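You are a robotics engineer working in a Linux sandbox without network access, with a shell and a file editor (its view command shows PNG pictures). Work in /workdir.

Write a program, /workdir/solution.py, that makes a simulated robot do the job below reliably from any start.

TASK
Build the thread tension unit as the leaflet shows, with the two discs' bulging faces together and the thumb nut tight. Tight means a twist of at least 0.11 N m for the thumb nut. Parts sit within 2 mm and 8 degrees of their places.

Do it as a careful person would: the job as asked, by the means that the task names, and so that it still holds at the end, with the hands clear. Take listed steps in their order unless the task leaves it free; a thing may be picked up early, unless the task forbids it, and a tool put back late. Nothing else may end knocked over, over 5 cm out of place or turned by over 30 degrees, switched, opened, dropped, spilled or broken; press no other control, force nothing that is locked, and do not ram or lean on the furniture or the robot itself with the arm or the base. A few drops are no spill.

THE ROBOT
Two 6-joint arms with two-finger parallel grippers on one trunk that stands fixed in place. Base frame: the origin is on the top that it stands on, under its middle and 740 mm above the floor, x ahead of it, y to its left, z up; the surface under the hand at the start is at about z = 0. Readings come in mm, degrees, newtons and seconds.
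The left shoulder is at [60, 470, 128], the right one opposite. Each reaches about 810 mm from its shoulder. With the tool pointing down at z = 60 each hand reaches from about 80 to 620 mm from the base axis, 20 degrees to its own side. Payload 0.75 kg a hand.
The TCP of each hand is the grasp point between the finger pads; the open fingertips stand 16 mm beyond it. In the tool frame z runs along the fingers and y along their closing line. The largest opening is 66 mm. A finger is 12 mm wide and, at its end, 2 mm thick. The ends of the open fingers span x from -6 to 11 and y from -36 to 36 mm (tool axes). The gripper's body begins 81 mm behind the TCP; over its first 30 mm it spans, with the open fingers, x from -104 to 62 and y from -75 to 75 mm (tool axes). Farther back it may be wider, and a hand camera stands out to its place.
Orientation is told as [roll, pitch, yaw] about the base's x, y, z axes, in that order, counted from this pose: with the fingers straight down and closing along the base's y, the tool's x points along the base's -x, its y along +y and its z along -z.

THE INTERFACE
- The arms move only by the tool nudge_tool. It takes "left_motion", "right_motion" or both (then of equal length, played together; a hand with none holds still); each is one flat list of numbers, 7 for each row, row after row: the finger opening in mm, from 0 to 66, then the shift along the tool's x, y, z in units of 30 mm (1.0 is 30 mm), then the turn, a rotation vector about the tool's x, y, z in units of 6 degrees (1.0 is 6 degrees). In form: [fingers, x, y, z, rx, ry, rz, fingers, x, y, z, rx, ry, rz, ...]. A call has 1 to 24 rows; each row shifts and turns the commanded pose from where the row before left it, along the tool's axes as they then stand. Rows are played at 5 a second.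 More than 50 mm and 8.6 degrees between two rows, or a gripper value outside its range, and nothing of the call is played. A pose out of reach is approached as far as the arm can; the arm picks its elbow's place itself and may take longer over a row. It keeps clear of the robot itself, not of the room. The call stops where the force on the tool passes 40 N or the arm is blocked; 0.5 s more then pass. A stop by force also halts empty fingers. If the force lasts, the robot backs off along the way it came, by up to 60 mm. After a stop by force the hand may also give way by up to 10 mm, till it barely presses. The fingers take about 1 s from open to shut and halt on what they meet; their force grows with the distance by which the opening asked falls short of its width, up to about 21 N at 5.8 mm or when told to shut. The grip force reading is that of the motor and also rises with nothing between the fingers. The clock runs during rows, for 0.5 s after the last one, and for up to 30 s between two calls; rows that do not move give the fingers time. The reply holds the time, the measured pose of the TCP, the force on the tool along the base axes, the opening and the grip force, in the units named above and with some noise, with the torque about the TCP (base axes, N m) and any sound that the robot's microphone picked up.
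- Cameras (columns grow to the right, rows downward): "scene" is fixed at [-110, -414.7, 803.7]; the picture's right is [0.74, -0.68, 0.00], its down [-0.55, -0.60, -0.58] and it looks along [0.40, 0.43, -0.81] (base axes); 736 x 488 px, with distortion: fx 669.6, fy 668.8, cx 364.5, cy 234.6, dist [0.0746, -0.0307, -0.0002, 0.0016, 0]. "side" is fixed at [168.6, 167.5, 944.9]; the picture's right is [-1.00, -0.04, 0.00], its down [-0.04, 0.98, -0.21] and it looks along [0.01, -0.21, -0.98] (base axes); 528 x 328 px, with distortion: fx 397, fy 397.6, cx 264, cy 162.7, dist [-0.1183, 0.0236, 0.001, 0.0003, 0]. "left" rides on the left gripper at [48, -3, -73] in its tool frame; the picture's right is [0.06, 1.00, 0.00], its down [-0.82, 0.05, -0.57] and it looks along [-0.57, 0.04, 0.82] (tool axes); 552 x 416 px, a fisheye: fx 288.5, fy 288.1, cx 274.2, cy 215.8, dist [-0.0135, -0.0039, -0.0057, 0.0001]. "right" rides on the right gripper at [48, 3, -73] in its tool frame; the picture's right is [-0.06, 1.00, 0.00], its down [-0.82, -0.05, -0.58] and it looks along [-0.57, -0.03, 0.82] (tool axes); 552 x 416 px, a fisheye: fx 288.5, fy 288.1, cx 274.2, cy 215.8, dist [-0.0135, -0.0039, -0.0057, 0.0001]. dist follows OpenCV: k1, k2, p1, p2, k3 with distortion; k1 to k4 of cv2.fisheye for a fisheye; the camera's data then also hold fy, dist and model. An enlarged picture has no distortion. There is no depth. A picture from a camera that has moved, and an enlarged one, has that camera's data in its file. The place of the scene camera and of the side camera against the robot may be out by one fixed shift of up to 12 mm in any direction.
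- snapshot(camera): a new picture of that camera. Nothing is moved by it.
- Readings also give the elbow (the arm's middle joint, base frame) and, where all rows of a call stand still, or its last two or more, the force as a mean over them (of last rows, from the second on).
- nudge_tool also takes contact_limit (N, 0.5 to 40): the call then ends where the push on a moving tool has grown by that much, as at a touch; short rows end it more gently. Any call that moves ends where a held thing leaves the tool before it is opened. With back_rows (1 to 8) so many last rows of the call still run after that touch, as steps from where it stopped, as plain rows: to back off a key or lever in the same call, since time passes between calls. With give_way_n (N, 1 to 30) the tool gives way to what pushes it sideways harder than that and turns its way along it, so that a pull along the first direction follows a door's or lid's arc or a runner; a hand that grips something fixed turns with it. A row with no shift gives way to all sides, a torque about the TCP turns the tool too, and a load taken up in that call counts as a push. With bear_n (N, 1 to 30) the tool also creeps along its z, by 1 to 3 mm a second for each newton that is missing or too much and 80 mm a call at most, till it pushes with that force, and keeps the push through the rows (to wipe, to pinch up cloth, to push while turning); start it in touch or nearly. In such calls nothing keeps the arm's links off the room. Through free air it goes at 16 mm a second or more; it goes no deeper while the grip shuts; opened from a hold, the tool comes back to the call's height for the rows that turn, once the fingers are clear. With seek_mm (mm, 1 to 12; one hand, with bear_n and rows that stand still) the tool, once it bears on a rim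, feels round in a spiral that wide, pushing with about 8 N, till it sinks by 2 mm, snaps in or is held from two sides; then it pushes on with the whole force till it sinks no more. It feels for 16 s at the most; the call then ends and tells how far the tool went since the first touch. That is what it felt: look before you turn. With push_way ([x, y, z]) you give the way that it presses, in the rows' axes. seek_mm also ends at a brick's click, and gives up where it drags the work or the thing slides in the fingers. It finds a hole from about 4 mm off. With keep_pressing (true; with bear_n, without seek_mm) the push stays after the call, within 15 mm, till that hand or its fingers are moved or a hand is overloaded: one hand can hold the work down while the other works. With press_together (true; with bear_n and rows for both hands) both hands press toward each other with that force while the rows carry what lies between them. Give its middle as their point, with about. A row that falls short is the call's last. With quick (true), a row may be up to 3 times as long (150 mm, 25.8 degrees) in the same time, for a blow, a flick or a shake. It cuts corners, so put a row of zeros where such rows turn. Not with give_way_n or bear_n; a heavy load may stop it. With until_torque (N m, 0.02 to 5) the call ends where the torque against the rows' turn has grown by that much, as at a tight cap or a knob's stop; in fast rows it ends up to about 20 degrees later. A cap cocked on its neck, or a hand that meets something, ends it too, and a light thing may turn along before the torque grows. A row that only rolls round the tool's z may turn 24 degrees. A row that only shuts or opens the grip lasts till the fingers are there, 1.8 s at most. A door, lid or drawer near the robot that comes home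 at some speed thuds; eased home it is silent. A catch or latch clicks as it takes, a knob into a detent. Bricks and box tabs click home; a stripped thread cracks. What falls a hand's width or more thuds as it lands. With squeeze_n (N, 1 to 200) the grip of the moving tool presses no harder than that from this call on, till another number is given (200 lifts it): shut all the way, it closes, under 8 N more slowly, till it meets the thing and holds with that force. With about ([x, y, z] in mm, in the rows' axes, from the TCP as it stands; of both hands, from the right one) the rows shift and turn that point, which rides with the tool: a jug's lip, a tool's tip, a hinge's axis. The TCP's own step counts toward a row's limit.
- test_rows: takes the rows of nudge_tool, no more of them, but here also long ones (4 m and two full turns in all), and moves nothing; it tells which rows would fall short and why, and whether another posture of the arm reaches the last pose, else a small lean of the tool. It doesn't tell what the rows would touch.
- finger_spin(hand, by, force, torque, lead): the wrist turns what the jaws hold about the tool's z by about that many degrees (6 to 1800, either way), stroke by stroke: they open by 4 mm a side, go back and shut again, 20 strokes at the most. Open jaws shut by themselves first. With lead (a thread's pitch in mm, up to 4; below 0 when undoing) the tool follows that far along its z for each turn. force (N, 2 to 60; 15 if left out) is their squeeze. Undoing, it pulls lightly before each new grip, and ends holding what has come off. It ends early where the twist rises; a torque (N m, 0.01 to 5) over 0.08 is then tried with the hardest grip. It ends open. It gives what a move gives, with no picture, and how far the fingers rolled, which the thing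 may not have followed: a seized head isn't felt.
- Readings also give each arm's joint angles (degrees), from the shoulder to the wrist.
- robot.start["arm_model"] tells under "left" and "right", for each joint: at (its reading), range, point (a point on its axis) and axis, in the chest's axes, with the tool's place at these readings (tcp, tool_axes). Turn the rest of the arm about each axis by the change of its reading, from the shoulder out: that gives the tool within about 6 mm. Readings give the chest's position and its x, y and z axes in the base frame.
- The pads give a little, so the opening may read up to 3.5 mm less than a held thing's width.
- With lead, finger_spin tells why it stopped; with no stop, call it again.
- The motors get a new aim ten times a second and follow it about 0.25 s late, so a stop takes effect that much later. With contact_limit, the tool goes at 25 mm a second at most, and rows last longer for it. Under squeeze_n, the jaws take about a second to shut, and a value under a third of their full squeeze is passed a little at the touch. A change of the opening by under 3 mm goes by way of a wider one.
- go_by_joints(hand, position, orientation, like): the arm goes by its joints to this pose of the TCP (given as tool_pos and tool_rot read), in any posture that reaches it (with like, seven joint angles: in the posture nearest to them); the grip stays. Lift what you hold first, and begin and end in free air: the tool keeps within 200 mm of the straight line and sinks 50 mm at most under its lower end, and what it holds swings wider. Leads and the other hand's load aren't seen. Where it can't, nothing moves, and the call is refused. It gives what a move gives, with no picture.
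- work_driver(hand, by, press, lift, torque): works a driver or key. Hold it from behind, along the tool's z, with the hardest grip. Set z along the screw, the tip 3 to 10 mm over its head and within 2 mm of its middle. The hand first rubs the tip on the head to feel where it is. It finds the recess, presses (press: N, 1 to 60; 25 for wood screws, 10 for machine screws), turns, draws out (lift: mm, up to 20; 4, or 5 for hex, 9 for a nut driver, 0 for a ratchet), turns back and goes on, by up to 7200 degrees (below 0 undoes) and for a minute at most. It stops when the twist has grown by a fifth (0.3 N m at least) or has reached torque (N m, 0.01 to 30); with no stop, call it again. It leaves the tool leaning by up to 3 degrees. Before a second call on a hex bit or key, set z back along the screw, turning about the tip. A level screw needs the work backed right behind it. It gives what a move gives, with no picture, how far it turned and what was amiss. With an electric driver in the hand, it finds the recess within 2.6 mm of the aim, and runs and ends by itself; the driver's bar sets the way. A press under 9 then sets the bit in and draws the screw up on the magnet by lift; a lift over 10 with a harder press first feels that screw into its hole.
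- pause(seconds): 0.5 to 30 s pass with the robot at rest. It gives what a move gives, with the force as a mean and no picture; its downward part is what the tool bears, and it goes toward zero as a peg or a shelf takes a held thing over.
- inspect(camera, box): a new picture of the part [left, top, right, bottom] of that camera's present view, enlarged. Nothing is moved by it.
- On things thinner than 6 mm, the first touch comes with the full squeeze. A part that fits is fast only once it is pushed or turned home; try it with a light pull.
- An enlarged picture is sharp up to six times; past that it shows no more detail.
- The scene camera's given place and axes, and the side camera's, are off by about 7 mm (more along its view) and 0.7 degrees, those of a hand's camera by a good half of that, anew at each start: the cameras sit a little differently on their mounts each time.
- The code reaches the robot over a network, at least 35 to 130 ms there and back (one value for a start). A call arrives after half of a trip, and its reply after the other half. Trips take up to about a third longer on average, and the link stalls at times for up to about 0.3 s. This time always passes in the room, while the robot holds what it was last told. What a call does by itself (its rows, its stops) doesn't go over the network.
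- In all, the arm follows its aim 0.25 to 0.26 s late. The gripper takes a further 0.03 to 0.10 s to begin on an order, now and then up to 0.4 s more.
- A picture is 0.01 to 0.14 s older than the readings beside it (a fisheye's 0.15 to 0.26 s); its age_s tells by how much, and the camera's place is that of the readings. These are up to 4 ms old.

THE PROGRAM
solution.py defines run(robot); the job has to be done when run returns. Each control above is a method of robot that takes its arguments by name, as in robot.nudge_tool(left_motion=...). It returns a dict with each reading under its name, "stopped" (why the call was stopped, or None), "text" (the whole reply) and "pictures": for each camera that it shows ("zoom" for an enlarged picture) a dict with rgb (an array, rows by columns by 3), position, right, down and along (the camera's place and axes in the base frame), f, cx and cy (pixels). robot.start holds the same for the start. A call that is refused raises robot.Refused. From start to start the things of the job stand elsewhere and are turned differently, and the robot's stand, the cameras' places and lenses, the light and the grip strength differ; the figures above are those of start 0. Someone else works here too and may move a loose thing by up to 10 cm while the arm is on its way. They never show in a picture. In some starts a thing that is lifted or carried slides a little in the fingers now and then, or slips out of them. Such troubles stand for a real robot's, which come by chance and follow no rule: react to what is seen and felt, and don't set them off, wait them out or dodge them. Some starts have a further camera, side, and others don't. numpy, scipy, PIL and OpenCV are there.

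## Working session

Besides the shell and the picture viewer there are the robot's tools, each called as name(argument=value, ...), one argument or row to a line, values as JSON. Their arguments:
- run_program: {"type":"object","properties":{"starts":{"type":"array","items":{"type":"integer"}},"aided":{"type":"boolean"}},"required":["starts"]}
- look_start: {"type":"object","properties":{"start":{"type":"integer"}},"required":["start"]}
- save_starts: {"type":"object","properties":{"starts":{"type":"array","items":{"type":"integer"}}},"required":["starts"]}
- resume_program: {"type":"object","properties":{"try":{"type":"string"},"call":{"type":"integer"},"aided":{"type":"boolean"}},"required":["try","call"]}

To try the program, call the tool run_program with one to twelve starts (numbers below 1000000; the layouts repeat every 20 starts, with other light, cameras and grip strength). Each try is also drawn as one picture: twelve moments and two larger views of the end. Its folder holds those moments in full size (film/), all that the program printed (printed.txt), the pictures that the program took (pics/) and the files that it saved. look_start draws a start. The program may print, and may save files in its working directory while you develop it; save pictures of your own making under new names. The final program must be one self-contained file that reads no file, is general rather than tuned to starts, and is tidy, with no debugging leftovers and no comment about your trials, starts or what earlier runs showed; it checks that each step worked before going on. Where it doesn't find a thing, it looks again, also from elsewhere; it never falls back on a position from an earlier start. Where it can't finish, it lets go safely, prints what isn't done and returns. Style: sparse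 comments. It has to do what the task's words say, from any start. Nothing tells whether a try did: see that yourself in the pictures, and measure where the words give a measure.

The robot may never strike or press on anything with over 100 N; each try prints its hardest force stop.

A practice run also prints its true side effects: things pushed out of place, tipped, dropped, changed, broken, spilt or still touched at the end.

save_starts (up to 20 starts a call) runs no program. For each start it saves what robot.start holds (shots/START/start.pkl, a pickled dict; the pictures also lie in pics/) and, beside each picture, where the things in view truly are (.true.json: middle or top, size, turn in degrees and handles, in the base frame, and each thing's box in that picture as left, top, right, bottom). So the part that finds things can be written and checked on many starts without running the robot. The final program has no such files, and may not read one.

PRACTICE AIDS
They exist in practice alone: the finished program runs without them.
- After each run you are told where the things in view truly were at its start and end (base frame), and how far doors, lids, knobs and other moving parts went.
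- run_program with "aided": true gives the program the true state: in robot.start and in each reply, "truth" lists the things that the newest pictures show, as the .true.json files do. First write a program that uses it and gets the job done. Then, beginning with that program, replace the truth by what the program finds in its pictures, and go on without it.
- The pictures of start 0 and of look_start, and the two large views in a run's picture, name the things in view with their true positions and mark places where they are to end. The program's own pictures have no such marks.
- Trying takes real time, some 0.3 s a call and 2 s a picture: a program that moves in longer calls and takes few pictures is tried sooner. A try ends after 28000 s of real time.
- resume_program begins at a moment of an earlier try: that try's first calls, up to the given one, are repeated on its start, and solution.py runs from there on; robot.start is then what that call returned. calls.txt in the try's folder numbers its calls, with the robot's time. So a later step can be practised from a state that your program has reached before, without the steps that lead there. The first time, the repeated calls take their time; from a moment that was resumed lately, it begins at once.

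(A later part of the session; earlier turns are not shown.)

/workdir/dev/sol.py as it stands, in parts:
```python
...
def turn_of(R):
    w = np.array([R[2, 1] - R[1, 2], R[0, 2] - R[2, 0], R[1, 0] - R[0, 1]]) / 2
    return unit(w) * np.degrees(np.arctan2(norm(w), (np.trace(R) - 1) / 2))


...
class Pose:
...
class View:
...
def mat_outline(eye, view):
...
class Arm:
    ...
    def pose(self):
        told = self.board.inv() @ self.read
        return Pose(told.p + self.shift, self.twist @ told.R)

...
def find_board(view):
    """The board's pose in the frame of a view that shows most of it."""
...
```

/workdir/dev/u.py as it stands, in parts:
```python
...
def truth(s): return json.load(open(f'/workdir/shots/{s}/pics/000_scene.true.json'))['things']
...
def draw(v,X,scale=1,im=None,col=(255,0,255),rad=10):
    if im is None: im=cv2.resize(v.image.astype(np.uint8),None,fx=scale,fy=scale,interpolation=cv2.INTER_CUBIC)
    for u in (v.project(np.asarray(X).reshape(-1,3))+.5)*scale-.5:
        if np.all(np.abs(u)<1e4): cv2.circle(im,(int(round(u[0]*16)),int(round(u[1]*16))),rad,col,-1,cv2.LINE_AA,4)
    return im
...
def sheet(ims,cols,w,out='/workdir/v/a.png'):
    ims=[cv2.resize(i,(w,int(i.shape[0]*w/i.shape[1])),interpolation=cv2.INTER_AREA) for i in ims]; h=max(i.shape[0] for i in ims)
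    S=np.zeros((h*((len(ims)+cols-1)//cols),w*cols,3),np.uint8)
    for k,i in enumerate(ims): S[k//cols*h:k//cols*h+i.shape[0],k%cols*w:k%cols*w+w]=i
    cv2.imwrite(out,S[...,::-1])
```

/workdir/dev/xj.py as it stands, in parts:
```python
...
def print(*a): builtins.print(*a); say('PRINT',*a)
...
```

```bash
cd /workdir && sed -n 1,14p runs/037_start112/trace.txt | cut -c1-200; ls runs/037_start112/pics | head -30; cat dev/t30.py | head -40; for s in 110 111 112 113 114 115 116 120 125 127; do echo $s $(grep -A3 "> calibrate" runs/037_start$s/trace.txt | grep sight | cut -c1-60 | tr '\n' ' '); done
```

```text
== lower disc t 0 call 0 at [0. 0. 0.]
  > survey call 0 t 0
   found [-0.56 -0.36] {'lower disc': ([-49.0, -195.0, 19.0], 0.95), 'thumb nut': ([62.0, -249.0, 11.0], 0.99), 'spring cup': ([-6.0, -114.0, 11.0], 0.93), 'stop washer': ([48.0, -195.0, 11.0], 0.85),
   plan right roll -5 lean 18 True room 51
  > hover call 25 t 6
  > calibrate call 25 t 6
    tips [ 4.22 -0.63 17.98] 0.76
    sight 0.45 n126 shift [24.48 -2.62 18.54] [ 2.91 -2.55  0.12] sd [4.64 9.54 1.61 0.58 1.09 0.45]
    sight 0.59 n147 shift [35.44 24.25  2.46] [ 3.54 -2.05  0.19] sd [0.53 0.49 0.53 0.09 0.16 0.1 ]
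    land [1.51 2.34 3.39]
    sight 0.51 n143 shift [37.   26.71  4.28] [ 3.88 -1.19  1.2 ] sd [0.4  1.56 0.54 0.14 0.24 0.1 ]
  > recognise call 35 t 34
    fit#25 recognise 0.81 at [ -49.63 -191.49   18.18] d [ 0.19  1.4  -0.82] tilt 0.5
  > grasp call 35 t 34
000_left.json
000_left.png
000_right.json
000_right.png
000_scene.json
000_scene.png
000_side.json
000_side.png
004_scene.json
004_scene.png
005_zoom.json
005_zoom.png
006_zoom.json
006_zoom.png
007_zoom.json
007_zoom.png
008_zoom.json
008_zoom.png
009_zoom.json
009_zoom.png
010_zoom.json
010_zoom.png
011_zoom.json
011_zoom.png
012_zoom.json
012_zoom.png
013_zoom.json
013_zoom.png
014_zoom.json
014_zoom.png
from u import *
class Rb:
    Refused=Exception
    def __init__(s,n): s.start=start(n)
def job(n):
    J=Job(Rb(n)); T={t['name']:t for t in truth(n)}
    h=[t for t in truth(n) if 'holder' in t['name']][0]['centre']
    J.board=Pose([h[0],h[1],0])
    for a in J.arms: a.board=J.board
    return J
if __name__=='__main__':
    J=job(5); A=J.arms[0]; print(A.kinematics.limits)
    for yaw in range(0,360,20):
        place=Pose([187-270,90,20],turn(UP*yaw)@turn(EY*103)); tips=middle_of(SPRING,place); out=[]
        for arm in J.arms:
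            for way,*leans in ((0, -38, 47), (180, 47, -38), (0, -30, 47), (180, 39, -38)):
                R=attitude(yaw+way,leans[0]); P=tool_with(PADS,tips+R[:,2]*4,R); s=J.rate(arm,P,30,SPRING)
                if s>-1e9:
                    st=tool_with(PADS,tips+UP*20,attitude(-60)); ps=route(arm,st,P); qs=[]
                    try:
                        for a,b in zip(ps,ps[1:]):
                            for p in between(a,b): qs.append(arm.joints_for(p))
                        qs=np.array(qs); m='q4 %d q2 %d dq %d'%(qs[:,4].min(),qs[:,2].max(),np.abs(np.diff(qs,axis=0)).max())
                    except Trouble: m='FAIL'
                    out.append((arm.side,way,leans[0],int(s),m))
        print(yaw,out)
110 sight 0.49 n152 shift [-0.96 -2.05 -0.72] [-2.54 -2.07 sight 0.54 n163 shift [-4.25 -4.25 1.59] [-0.43 -0.66 -
111 sight 0.49 n138 shift [ 6.55 9.74 -1.12] [-1.23 -1.05 sight 0.46 n143 shift [ 1.1 17.21 1.64] [-2.13 1.01
112 sight 0.45 n126 shift [24.48 -2.62 18.54] [ 2.91 -2.55 sight 0.59 n147 shift [35.44 24.25 2.46] [ 3.54 -2.05 sight 0.41 n122 shift [26.35 -1.68 16.96] [-0.16 -3.1 - sight 0.48 n124 shift [37.73 4.79 0.85] [-0.51 -3.51 - sight 0.47 n144 shift [38.82 5.17 0.67] [-0.45 -3.26 - sight 0.59 n167 shift [40.05 23.87 1.88] [ 3.4 -2.01 sight 0.48 n135 shift [-10.69 0.71 1.45] [-1.73 -2.6
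113 sight 0.65 n185 shift [-2.92 -5.13 1.11] [-1.15 -2.83 - sight 0.62 n187 shift [-3.89 -2.61 0.02] [ 1.71 -1.5
114 sight 0.51 n153 shift [-14.83 5.05 -1.09] [-0.67 -3.0 sight 0.53 n165 shift [-14.69 -0.71 1.47] [-1.71 -1.6
115 sight 0.62 n175 shift [-3.98 -0.47 1.26] [ 0.44 -0.6 sight 0.55 n155 shift [-0.45 -7.37 -0.61] [ 1.1 -3.7 -
116 sight 0.64 n184 shift [-12.9 -6.39 2. ] [-1.09 0.4 sight 0.52 n165 shift [-18.3 0.05 3.74] [-0.37 2.1
120 sight 0.64 n181 shift [-9.55 -1.97 -1.32] [-0.61 -0.96 - sight 0.59 n163 shift [-12.35 -6.73 1.55] [-1.54 0.5
125 sight 0.65 n203 shift [-15.34 -19.48 -0.12] [-1.94 0.0 sight 0.58 n161 shift [-16.57 -18.32 0.22] [-1.16 -2.2
127 sight 0.55 n155 shift [ 7.86 -1.19 -0.87] [-1.1 -0.06 sight 0.51 n151 shift [ 4.27 -4.11 0.63] [ 1.09 -2.59 -
```

```bash
cd /workdir && cat src/10_views.py
```

```text
"""Builds the thread tension unit.

Places are in the board frame (mm): origin on the table under the stud, axes along the board.
The hand cameras measure where the hands truly are in that frame.
"""
import copy
from collections import namedtuple

import cv2
import numpy as np
from scipy.ndimage import gaussian_filter1d

EX, EY, UP = np.eye(3)
TOOL_DOWN = np.diag([-1., 1., -1.])

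MAT_Z, MAT_CENTRE, MAT_HALF, BOARD_HALF = 11., np.array([25., 0.]), (146., 316.), (150., 320.)
BLOCK_HALF, BLOCK_Z, BLOCK_BEVEL = (32., 42.), (12., 33.), 1.3
FLANGE_R, FLANGE_Z, STUD_R, STUD_TOP = 14., 46., 3., 90.
TIPS = np.array([3.7, 0., 16.])


class Trouble(Exception):
    """A step did not work."""


def first(items):
    return items[0]


def norm(v):
    return np.linalg.norm(v, axis=-1)


def unit(v):
    return v / (norm(v)[..., None] + 1e-12)


def ramp(x, low, high):
    return np.clip((x - low) / (high - low), 0, 1)


def turn(degrees):
    return cv2.Rodrigues(np.radians(np.asarray(degrees, float)))[0]


def turn_of(R):
    w = np.array([R[2, 1] - R[1, 2], R[0, 2] - R[2, 0], R[1, 0] - R[0, 1]]) / 2
    return unit(w) * np.degrees(np.arctan2(norm(w), (np.trace(R) - 1) / 2))


def turn_between(a, b):
    w = np.cross(a, b)
    return turn(unit(w) * np.degrees(np.arctan2(norm(w), a @ b)))


def heading(v):
    return np.degrees(np.arctan2(v[1], v[0]))


def wrapped(degrees):
    return (degrees + 180) % 360 - 180


def tilt_of(axis):
    return np.degrees(np.arccos(np.clip(axis[2], -1, 1)))


def orthonormal(M):
    U, _, Vt = np.linalg.svd(M)
    return U @ Vt


def attitude(yaw, lean=0., roll=0.):
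    """Fingers down, the camera looking towards yaw; lean swings the fingers that way."""
    return turn(UP * yaw) @ turn(-EY * lean) @ turn(EX * roll) @ TOOL_DOWN


class Pose:
    def __init__(self, p=(0, 0, 0), R=np.eye(3)):
        self.p, self.R = np.array(p, float), R

    def __matmul__(self, other):
        if isinstance(other, Pose):
            return Pose(self @ other.p, self.R @ other.R)
        return other @ self.R.T + self.p

    def inv(self):
        return Pose(-self.R.T @ self.p, self.R.T)

    def moved(self, shift):
        return Pose(self.p + shift, self.R)


# ---------------------------------------------------------------- pictures

def sample(image, uv):
    return cv2.remap(image, uv[..., 0].astype(np.float32), uv[..., 1].astype(np.float32),
                     cv2.INTER_LINEAR, borderMode=cv2.BORDER_REPLICATE)


def chroma(colour):
    c = np.log(np.maximum(colour, 0) + 6.)
    return np.stack([c[..., 0] - c[..., 1], c[..., 2] - c[..., 1]], -1)


def greenest(image):
    """The chroma and the brightness of the mat."""
    px = cv2.GaussianBlur(image, (0, 0), 2)[::4, ::4].reshape(-1, 3)
    px = px[(px[:, 1] > 45) & (px.max(1) < 245)]
    if len(px) < 50:
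        return np.zeros(2), 100.
    c = chroma(px)
    green = -c.mean(1) - .25 * np.abs(c[:, 0] - c[:, 1])
    mode = np.median(c[green >= np.percentile(green, 92)], 0)
    for _ in range(5):
        near = norm(c - mode)
        near = near <= max(.05, near.min())
        mode = np.median(c[near], 0)
    return mode, np.median(px[near].mean(1))


class View:
    def __init__(self, picture, whole=None):
        self.image = np.asarray(picture["rgb"], np.float32)
        self.size = np.array(self.image.shape[1::-1])
        axes = np.array([picture[k] for k in ("right", "down", "along")], float).T
        self.pose = Pose(picture["position"], orthonormal(axes))
        self.f = np.array([picture["f"], picture.get("fy", picture["f"])], float)
        self.c = np.array([picture["cx"], picture["cy"]], float)
        self.lens, self.k = picture.get("model"), picture.get("dist")
        self.mat, self.level = greenest(self.image) if whole is None else (whole.mat, whole.level)

    def seen_from(self, pose):
        other = copy.copy(self)
        other.pose = pose
        return other

    def project(self, X):
        P, k = (X - self.pose.p) @ self.pose.R, self.k
        if self.lens == "fisheye":
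            r = norm(P[..., :2]) + 1e-9
            t = np.arctan2(r, P[..., 2])
            s = np.minimum(t, 1.25) ** 2
            xy = P[..., :2] * (t * (1 + s * (k[0] + s * (k[1] + s * (k[2] + s * k[3])))) / r)[..., None]
        else:
            xy = P[..., :2] / np.maximum(P[..., 2:], 1.)
            if self.lens is not None:
                x, y = xy[..., 0], xy[..., 1]
                s = np.minimum(x * x + y * y, 1.5)
                g = 1 + s * (k[0] + s * (k[1] + s * k[4]))
                xy = np.stack([x * g + 2 * k[2] * x * y + k[3] * (s + 2 * x * x),
                               y * g + k[2] * (s + 2 * y * y) + 2 * k[3] * x * y], -1)
        return xy * self.f + self.c

    def rays(self, uv):
        uv = np.asarray(uv, float).reshape(-1, 1, 2)
        K = np.array([[self.f[0], 0, self.c[0]], [0, self.f[1], self.c[1]], [0, 0, 1]])
        if self.lens is None:
            xy = (uv - self.c) / self.f
        else:
            undistort = cv2.fisheye.undistortPoints if self.lens == "fisheye" else cv2.undistortPoints
            xy = undistort(uv, K, np.array(self.k, float))
        return unit(np.c_[xy[:, 0], np.ones(len(xy))] @ self.pose.R.T)

    def on_plane(self, uv, z):
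        d = self.rays(uv)
        return self.pose.p + d * ((z - self.pose.p[2]) / np.minimum(d[:, 2], -.02))[:, None]

    def shows(self, uv, margin=4):
        inside = np.all((uv > margin) & (uv < self.size - 1 - margin), -1)
        if self.lens == "fisheye":
            inside &= norm(uv - self.c) < self.f[0] * .93
        return inside

    def off_mat(self, colour):
        return norm(chroma(colour) - self.mat)

    def brightness(self, colour):
        return np.log((colour.mean(-1) + 6) / (self.level + 6))


# ---------------------------------------------------------------- fitting outlines to edges

# Points of a model's outline with their tangents and outward directions, and how to find their edge.
Curve = namedtuple("Curve", "X T O finder weight", defaults=(1.,))
Fit = namedtuple("Fit", "pose share count sd")


def line(a, b, n, outward, finder, weight=1.):
    a, b = np.asarray(a, float), np.asarray(b, float)
    X = a + (b - a) * ((np.arange(n) + .5) / n)[:, None]
    return Curve(X, np.tile(unit(b - a), (n, 1)), np.tile(outward, (n, 1)), finder, weight)


def circle(r, z, n, finder, weight=1., eye=EX, span=(0., 180.)):
    """Those of a circle's n points that lie within span (degrees) of the side that faces the eye."""
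    a = (np.arange(n) + .5) * 360 / n - 180
    a = np.radians(heading(eye) + a[(np.abs(a) >= span[0]) & (np.abs(a) <= span[1])])
    O = np.c_[np.cos(a), np.sin(a), np.zeros(len(a))]
    return Curve(O * r + UP * z, np.cross(UP, O), O, finder, weight)


def profiles(image, uv, n, reach, width):
    s = np.arange(-reach, reach + .01, .5)
    P = uv[:, None] + n[:, None] * s[None, :, None]
    t = np.c_[-n[:, 1], n[:, 0]][:, None]
    return s, sum(sample(image, P + k * t) for k in range(-width, width + 1)) / (2 * width + 1)


def edge(test=None, innermost=False):
    """A finder of the strongest near edge, or the first from inside, whose two sides pass the test."""
    def finder(view, uv, n, reach):
        s, colours = profiles(view.image, uv, n, reach + 4, 2)
        G = 2 * norm(gaussian_filter1d(colours, 2, axis=1, order=1))
        s, a, b, c = s[8:-8], G[:, 7:-9], G[:, 8:-8], G[:, 9:-7]
        score = np.sqrt(b) * ((b > a) & (b >= c) & (b > 1.5)) * np.exp(-.5 * (s / (.6 * reach)) ** 2)
        if innermost:
            clear = (score > 0) & (b > .22 * b.max(1, keepdims=True) + 1)
            score = score * (clear & (clear.cumsum(1) == 1))
        if test is not None:
            smooth = gaussian_filter1d(colours, 1.5, axis=1)
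            score = score * test(view, smooth[:, 2:-14], smooth[:, 14:-2])
        i, k = np.arange(len(uv)), score.argmax(1)
        a, b, c = a[i, k], b[i, k], c[i, k]
        return s[k] + .25 * (a - c) / np.minimum(a - 2 * b + c, -1e-6), score[i, k] > 0
    return finder


def leaves_mat(view, inner, outer):
    d = view.off_mat(inner)
    return (d < .1) & (view.off_mat(outer) > d + .04) & (outer[..., 0] > inner[..., 0] + 8) & (inner[..., 1] > 40)


def leaves_block(view, inner, outer):
    c = chroma(inner) - view.mat
    return (view.off_mat(outer) < .09) & (c[..., 1] > .12) & (c[..., 1] - c[..., 0] > .03)


def leaves_finger(view, inner, outer):
    return (outer.sum(-1) > 1.5 * inner.sum(-1)) & (inner.max(-1) < 100)


def block_top_edge(view, uv, n, reach):
    """Finds where the mat's colour sets in, whatever the shading of the block's bevel."""
    if reach > 10:
        return edge(leaves_block)(view, uv, n, reach)
    s, colours = profiles(view.image, uv, n, reach + 6, 3)
    ok = leaves_block(view, colours[:, :6].mean(1), colours[:, -6:].mean(1))
    if ok.sum() < 3:
        return np.zeros(len(uv)), np.zeros(len(uv), bool)
    light = (colours / 255) ** 2.2
    block, mat = unit(np.median(unit(light[ok, :6].mean(1)), 0)), np.median(light[ok, -6:].mean(1), 0)
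    G = gaussian_filter1d(light @ (mat - block * (block @ mat)), 2.4, axis=1, order=1)
    i, k = np.arange(len(uv)), G[:, 12:-12].argmax(1) + 12
    a, b, c = G[i, k - 1], G[i, k], G[i, k + 1]
    return s[k] + .25 * (a - c) / np.minimum(a - 2 * b + c, -1e-12), ok & (b >= a) & (b >= c)


def outline_in(view, curve):
    uv = view.project(curve.X)
    t = unit(view.project(curve.X + .05 * curve.T) - uv)
    n = np.c_[t[:, 1], -t[:, 0]]
    side = ((view.project(curve.X + .05 * curve.O) - uv) * n).sum(1)
    return uv, n * np.where(side < 0, -1, 1)[:, None]


def match_edges(view, curves, reach):
    """For the outline's points in view: the points, their edges' pixels, normals and weights (0: none)."""
    found = [(np.zeros((0, 3)), np.zeros((0, 2)), np.zeros((0, 2)), np.zeros(0))]
    for curve in curves:
        uv, n = outline_in(view, curve)
        seen = view.shows(uv)
        if seen.any():
            uv, n = uv[seen], n[seen]
            off, ok = curve.finder(view, uv, n, reach)
            found.append((curve.X[seen], uv + n * off[:, None], n, ok * curve.weight))
    return [np.concatenate(column) for column in zip(*found)]


def fit_pose(views, model, guess, sd, reaches, pivot=None, start=None):
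    """Moves a rigid model till its outline lies on the pictures' edges.

    model(eye, view) gives its curves. sd is the guess's doubt: mm, and degrees about the pivot.
    reaches are the distances (pixels) over which edges are sought, round by round.
    """
    pivot = guess.p if pivot is None else pivot
    prior = np.diag(1 / np.asarray(sd, float) ** 2)

    def placed(x):
        R = turn(x[3:])
        return Pose(pivot + x[:3] + R @ (guess.p - pivot), R @ guess.R)

    def misfit(x):
        back = placed(x).inv()
        return np.concatenate([((v.seen_from(back @ v.pose).project(X) - U) * N).sum(1)
                               for v, (X, U, N, _) in zip(views, matches)])

    x = np.zeros(6)
    if start is not None:
        x[3:] = turn_of(start.R @ guess.R.T)
        x[:3] = start.p - placed(x).p
    for reach in reaches:
        local = [v.seen_from(placed(x).inv() @ v.pose) for v in views]
        matches = [match_edges(v, model(v.pose.p, v), reach) for v in local]
        weight = np.concatenate([m[3] for m in matches])
        r = misfit(x)
        J = np.stack([misfit(x + .01 * e) - r for e in np.eye(6)], 1) / .01
        for scale in np.maximum(reach * np.array([.5, .3, .2, .15, .15]), .45):
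            # Neighbouring points share their errors, so each counts for little.
            w = .15 * weight / (scale ** 2 + r ** 2) / (1 + (r / (3 * scale)) ** 2)
            H = J.T @ (J * w[:, None]) + prior
            step = -np.linalg.solve(H, J.T @ (w * r) + prior @ x)
            x, r = x + step, r + J @ step
    good = (weight > 0) & (np.abs(r) < 1.)
    return Fit(placed(x), good.sum() / max(len(r), 1), good.sum(), np.sqrt(np.diag(np.linalg.inv(H))))


def mat_outline(eye, view):
    curves = []
    for O, T, across, along in ((EX, EY, *MAT_HALF), (EY, EX, *MAT_HALF[::-1])):
        for sign in (1, -1):
            mid, half = np.r_[MAT_CENTRE, MAT_Z] + sign * O * across, along - 3
            curves.append(line(mid - T * half, mid + T * half, int(half / 3), sign * O, edge(leaves_mat), .6))
    return curves


def block_outline(eye, view):
    curves, b = [], BLOCK_BEVEL
    for k, sign in ((0, 1), (0, -1), (1, 1), (1, -1)):
        O, T = sign * np.eye(3)[k], np.eye(3)[1 - k]
        beyond = (eye @ O - BLOCK_HALF[k]) / (eye[2] - MAT_Z)
        mid = O * (BLOCK_HALF[k] - b) + UP * (BLOCK_Z[0] + b if beyond > 0 else BLOCK_Z[1] - b)
        n = unit(np.cross(T, mid - eye))
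        n, half = n * np.sign(n @ O), BLOCK_HALF[1 - k] - 3
        finder, weight = (block_top_edge, 1.) if beyond < .02 else (edge(leaves_block), .3)
        count = int(half * (.4 if view.lens else 1))
        curves.append(line(mid + b * n - T * half, mid + b * n + T * half, count, n, finder, weight))
    return curves


def holder_outline(eye, view):
    sides = [turn(UP * (heading(eye) + way)) @ EX for way in (90, -90)]
    stud = [line(O * STUD_R + UP * 60, O * STUD_R + UP * (STUD_TOP - 1), 16, O, edge(), .2) for O in sides]
    return block_outline(eye, view) + stud + [circle(FLANGE_R, FLANGE_Z, 48, edge(), .2, eye, (60, 165))]


def board_outline(holder):
    def model(eye, view):
        return mat_outline(eye, view) + [c._replace(X=holder @ c.X, T=c.T @ holder.R.T, O=c.O @ holder.R.T)
                                         for c in block_outline(holder.inv() @ eye, view)]
    return model


def finger_outline(opening):
    """The fingers' ends, from the middle between the tips."""
    curves = []
    for s in (1, -1):
        near, far = np.array([5., s * opening / 2, 0]), np.array([-5., s * opening / 2, 0])
        curves += [line(near - EX, far + EX, 12, -s * EY, edge(leaves_finger)),
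                   line(far + [-.5, s * .14, -1.3], far + [-6., s * 1.7, -16], 16, -s * EY, edge(leaves_finger)),
                   line(near + [.4, s * 3.3, -2], near + [2.7, s * 8.9, -14], 16, s * EY + UP, edge(leaves_finger))]
    return curves


def best_shift(view, curves, shifts, contrast, gap=2.):
    """The shift of an outline at which the colours on its two sides differ most as they should."""
    uv, n = (np.concatenate(a) for a in zip(*(outline_in(view, c) for c in curves)))
    at = view.project(np.concatenate([c.X for c in curves]) + shifts[:, None])
    score = contrast(view, sample(view.image, at - gap * n), sample(view.image, at + gap * n))
    return shifts[(score * view.shows(at)).sum(1).argmax()]


def grid(*axes):
    return np.stack(np.meshgrid(*axes, indexing="ij"), -1).reshape(-1, len(axes))


def find_fingertips(view, opening):
    """The middle between the fingertips, for a view that is posed in the tool's frame."""
    curves, span = finger_outline(opening), np.arange(-12., 12.1, .8)
    shifts = TIPS + grid(span, span, np.arange(-12., 12.1, 1.5)) @ view.pose.R.T
    guess = Pose(best_shift(view, curves, shifts, leaves_finger, 4.))
    return fit_pose([view], lambda eye, v: curves, guess, [5, 5, 5, .01, .01, .01], (6, 4, 3, 2))
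```

```bash
cd /workdir && cat dev/u.py && cat > dev/t35.py <<'E'
from u import *
import json,glob,re
from PIL import Image
def pic(f):
    d=json.load(open(f[:-4]+'.json')); d['rgb']=np.array(Image.open(f).convert('RGB')); return d
if __name__=='__main__':
  import sys
  for d in sorted(glob.glob('/workdir/runs/037_*')+glob.glob('/workdir/runs/028_*')):
    n=int(d.split('start')[1]); h=[t for t in truth(n%20) if 'holder' in t['name']][0]['centre']
    out=[]
    for f in sorted(glob.glob(d+'/pics/*_scene.png')+glob.glob(d+'/pics/*_side.png')):
        if '000_' in f: continue
        v=View(pic(f)); fit=find_board(v)
        out.append('%s %s n%d sd%.1f'%(f.split('/')[-1][:-4],np.round(fit.pose.p-[h[0],h[1],0]).astype(int),fit.count,fit.sd[:2].max()))
    print(n,' | '.join(out))
E
cd dev && python3 t35.py
```

```text
import sys,pickle,json,glob,os; sys.path.insert(0,'/workdir/dev')
os.environ['OMP_NUM_THREADS']='1'
from sol import *
from v0 import save
np.set_printoptions(precision=2, suppress=True, linewidth=200)
def start(s): return pickle.load(open(f'/workdir/shots/{s}/start.pkl','rb'))
def truth(s): return json.load(open(f'/workdir/shots/{s}/pics/000_scene.true.json'))['things']
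def rd(r,h):
    a=r[h+'_tool_rot']; return Pose(r[h+'_tool_pos'],turn(UP*a[2])@turn(EY*a[1])@turn(EX*a[0])@TOOL_DOWN)
def draw(v,X,scale=1,im=None,col=(255,0,255),rad=10):
    if im is None: im=cv2.resize(v.image.astype(np.uint8),None,fx=scale,fy=scale,interpolation=cv2.INTER_CUBIC)
    for u in (v.project(np.asarray(X).reshape(-1,3))+.5)*scale-.5:
        if np.all(np.abs(u)<1e4): cv2.circle(im,(int(round(u[0]*16)),int(round(u[1]*16))),rad,col,-1,cv2.LINE_AA,4)
    return im
def label(im,t,y=14): cv2.putText(im,t,(3,y),0,.45,(0,0,0),3); cv2.putText(im,t,(3,y),0,.45,(255,255,0),1); return im
def pts(curves): return np.vstack([c.X for c in curves])
def logs(run):
    L=pickle.load(open(glob.glob(f'/workdir/runs/{run}/log.pkl')[0],'rb'))
    for e in L:
        if 'view' in e:
            v=View.__new__(View); v.__dict__.update(e['view']); v.image=(cv2.imdecode(v.image,1) if v.image.ndim<3 else v.image).astype(np.float32); v.pose=Pose(*v.pose); e['v']=v
        for k in ('pose','read','camera','holder','board'):
            if k in e: e[k]=Pose(*e[k])
    return L
def sheet(ims,cols,w,out='/workdir/v/a.png'):
    ims=[cv2.resize(i,(w,int(i.shape[0]*w/i.shape[1])),interpolation=cv2.INTER_AREA) for i in ims]; h=max(i.shape[0] for i in ims)
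    S=np.zeros((h*((len(ims)+cols-1)//cols),w*cols,3),np.uint8)
    for k,i in enumerate(ims): S[k//cols*h:k//cols*h+i.shape[0],k%cols*w:k%cols*w+w]=i
    cv2.imwrite(out,S[...,::-1])
100 004_scene [ 0  6 18] n274 sd0.8 | 113_scene [-1  6 18] n274 sd0.8 | 128_side [ 5  2 15] n282 sd1.2 | 168_scene [-1  6 18] n275 sd0.8 | 284_scene [-1  6 18] n274 sd0.8 | 393_scene [ 0  6 18] n275 sd0.8 | 500_scene [ 0  6 18] n275 sd0.8 | 606_scene [ 0  6 18] n273 sd0.8 | 712_scene [ 0  6 18] n274 sd0.8
101 004_scene [-4 -5  7] n249 sd1.3
102 004_scene [-6  2 11] n223 sd1.1
103 003_scene [  9  -8 -10] n275 sd0.9
104 004_scene [1 0 0] n204 sd3.1
105 004_scene [-13  -8  19] n284 sd0.6 | 143_scene [-13  -8  19] n284 sd0.6 | 258_scene [-13  -8  19] n284 sd0.6
106 004_scene [18  0 14] n224 sd1.2
107 004_scene [-4 -1 -3] n203 sd0.8 | 019_side [ 3 13 13] n282 sd0.9
108 004_scene [-16  -4   7] n188 sd1.4
109 004_scene [-8 12 18] n266 sd0.6
110 004_scene [-5 -1 18] n245 sd0.4
111 004_scene [ 3 19 16] n209 sd7.0 | 016_side [ 7  8 -1] n272 sd0.8 | 247_scene [ 3 20 15] n208 sd7.1
112 004_scene [-11  -7   7] n182 sd1.2 | 020_side [41 14 -1] n201 sd3.4 | 136_scene [-11  -7   7] n200 sd0.8 | 151_side [41 14 -2] n189 sd4.0 | 254_scene [-11  -7   7] n203 sd0.8
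113 004_scene [-9 -6  7] n238 sd0.8
114 004_scene [-13   5  -8] n188 sd6.3
115 004_scene [-3  0  8] n194 sd6.3
116 004_scene [-18  -1  -1] n259 sd0.5 | 196_scene [-18  -1  -1] n263 sd0.5
120 004_scene [-9 -2 13] n247 sd0.7
125 004_scene [-17 -16   0] n229 sd0.6 | 187_scene [-17 -16   1] n229 sd0.6
127 004_scene [ 6  1 13] n234 sd1.5
```

View /workdir/runs/037_start112/pics/004_scene.png

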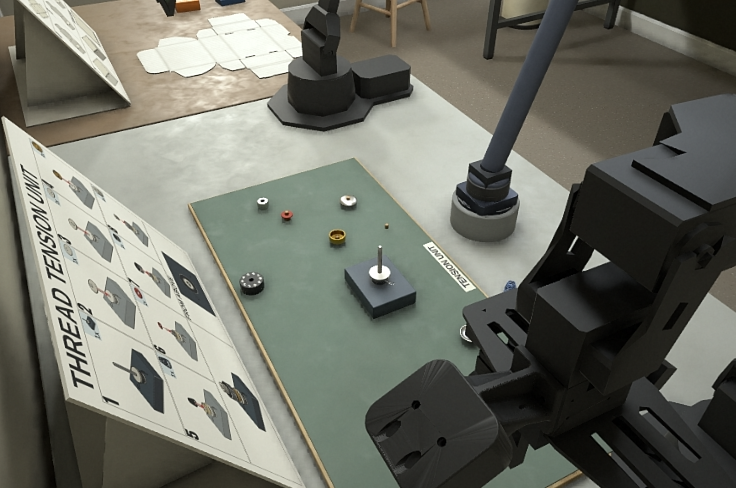

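```bash
cd /workdir/dev && cat > t36.py <<'E'
from t35 import *
v=View(pic('/workdir/runs/037_start112/pics/020_side.png')); fit=find_board(v)
im=draw(v,fit.pose@pts(mat_outline(0,v)),2)
im=draw(v,Pose([220,70,0])@pts(mat_outline(0,v)),2,im,(255,255,0))
print(v.pose.p,v.pose.R[:,2],fit.pose.p,turn_of(fit.pose.R),fit.sd,fit.share)
sheet([im],1,1056)
E
python3 t36.py
```

```text
[-313.4 -598.8  518.8] [ 0.58  0.71 -0.4 ] [261.    83.82  -1.3 ] [1.29 2.21 1.2 ] [3.43 2.79 2.94 0.22 0.29 0.29] 0.6655629139072847
```

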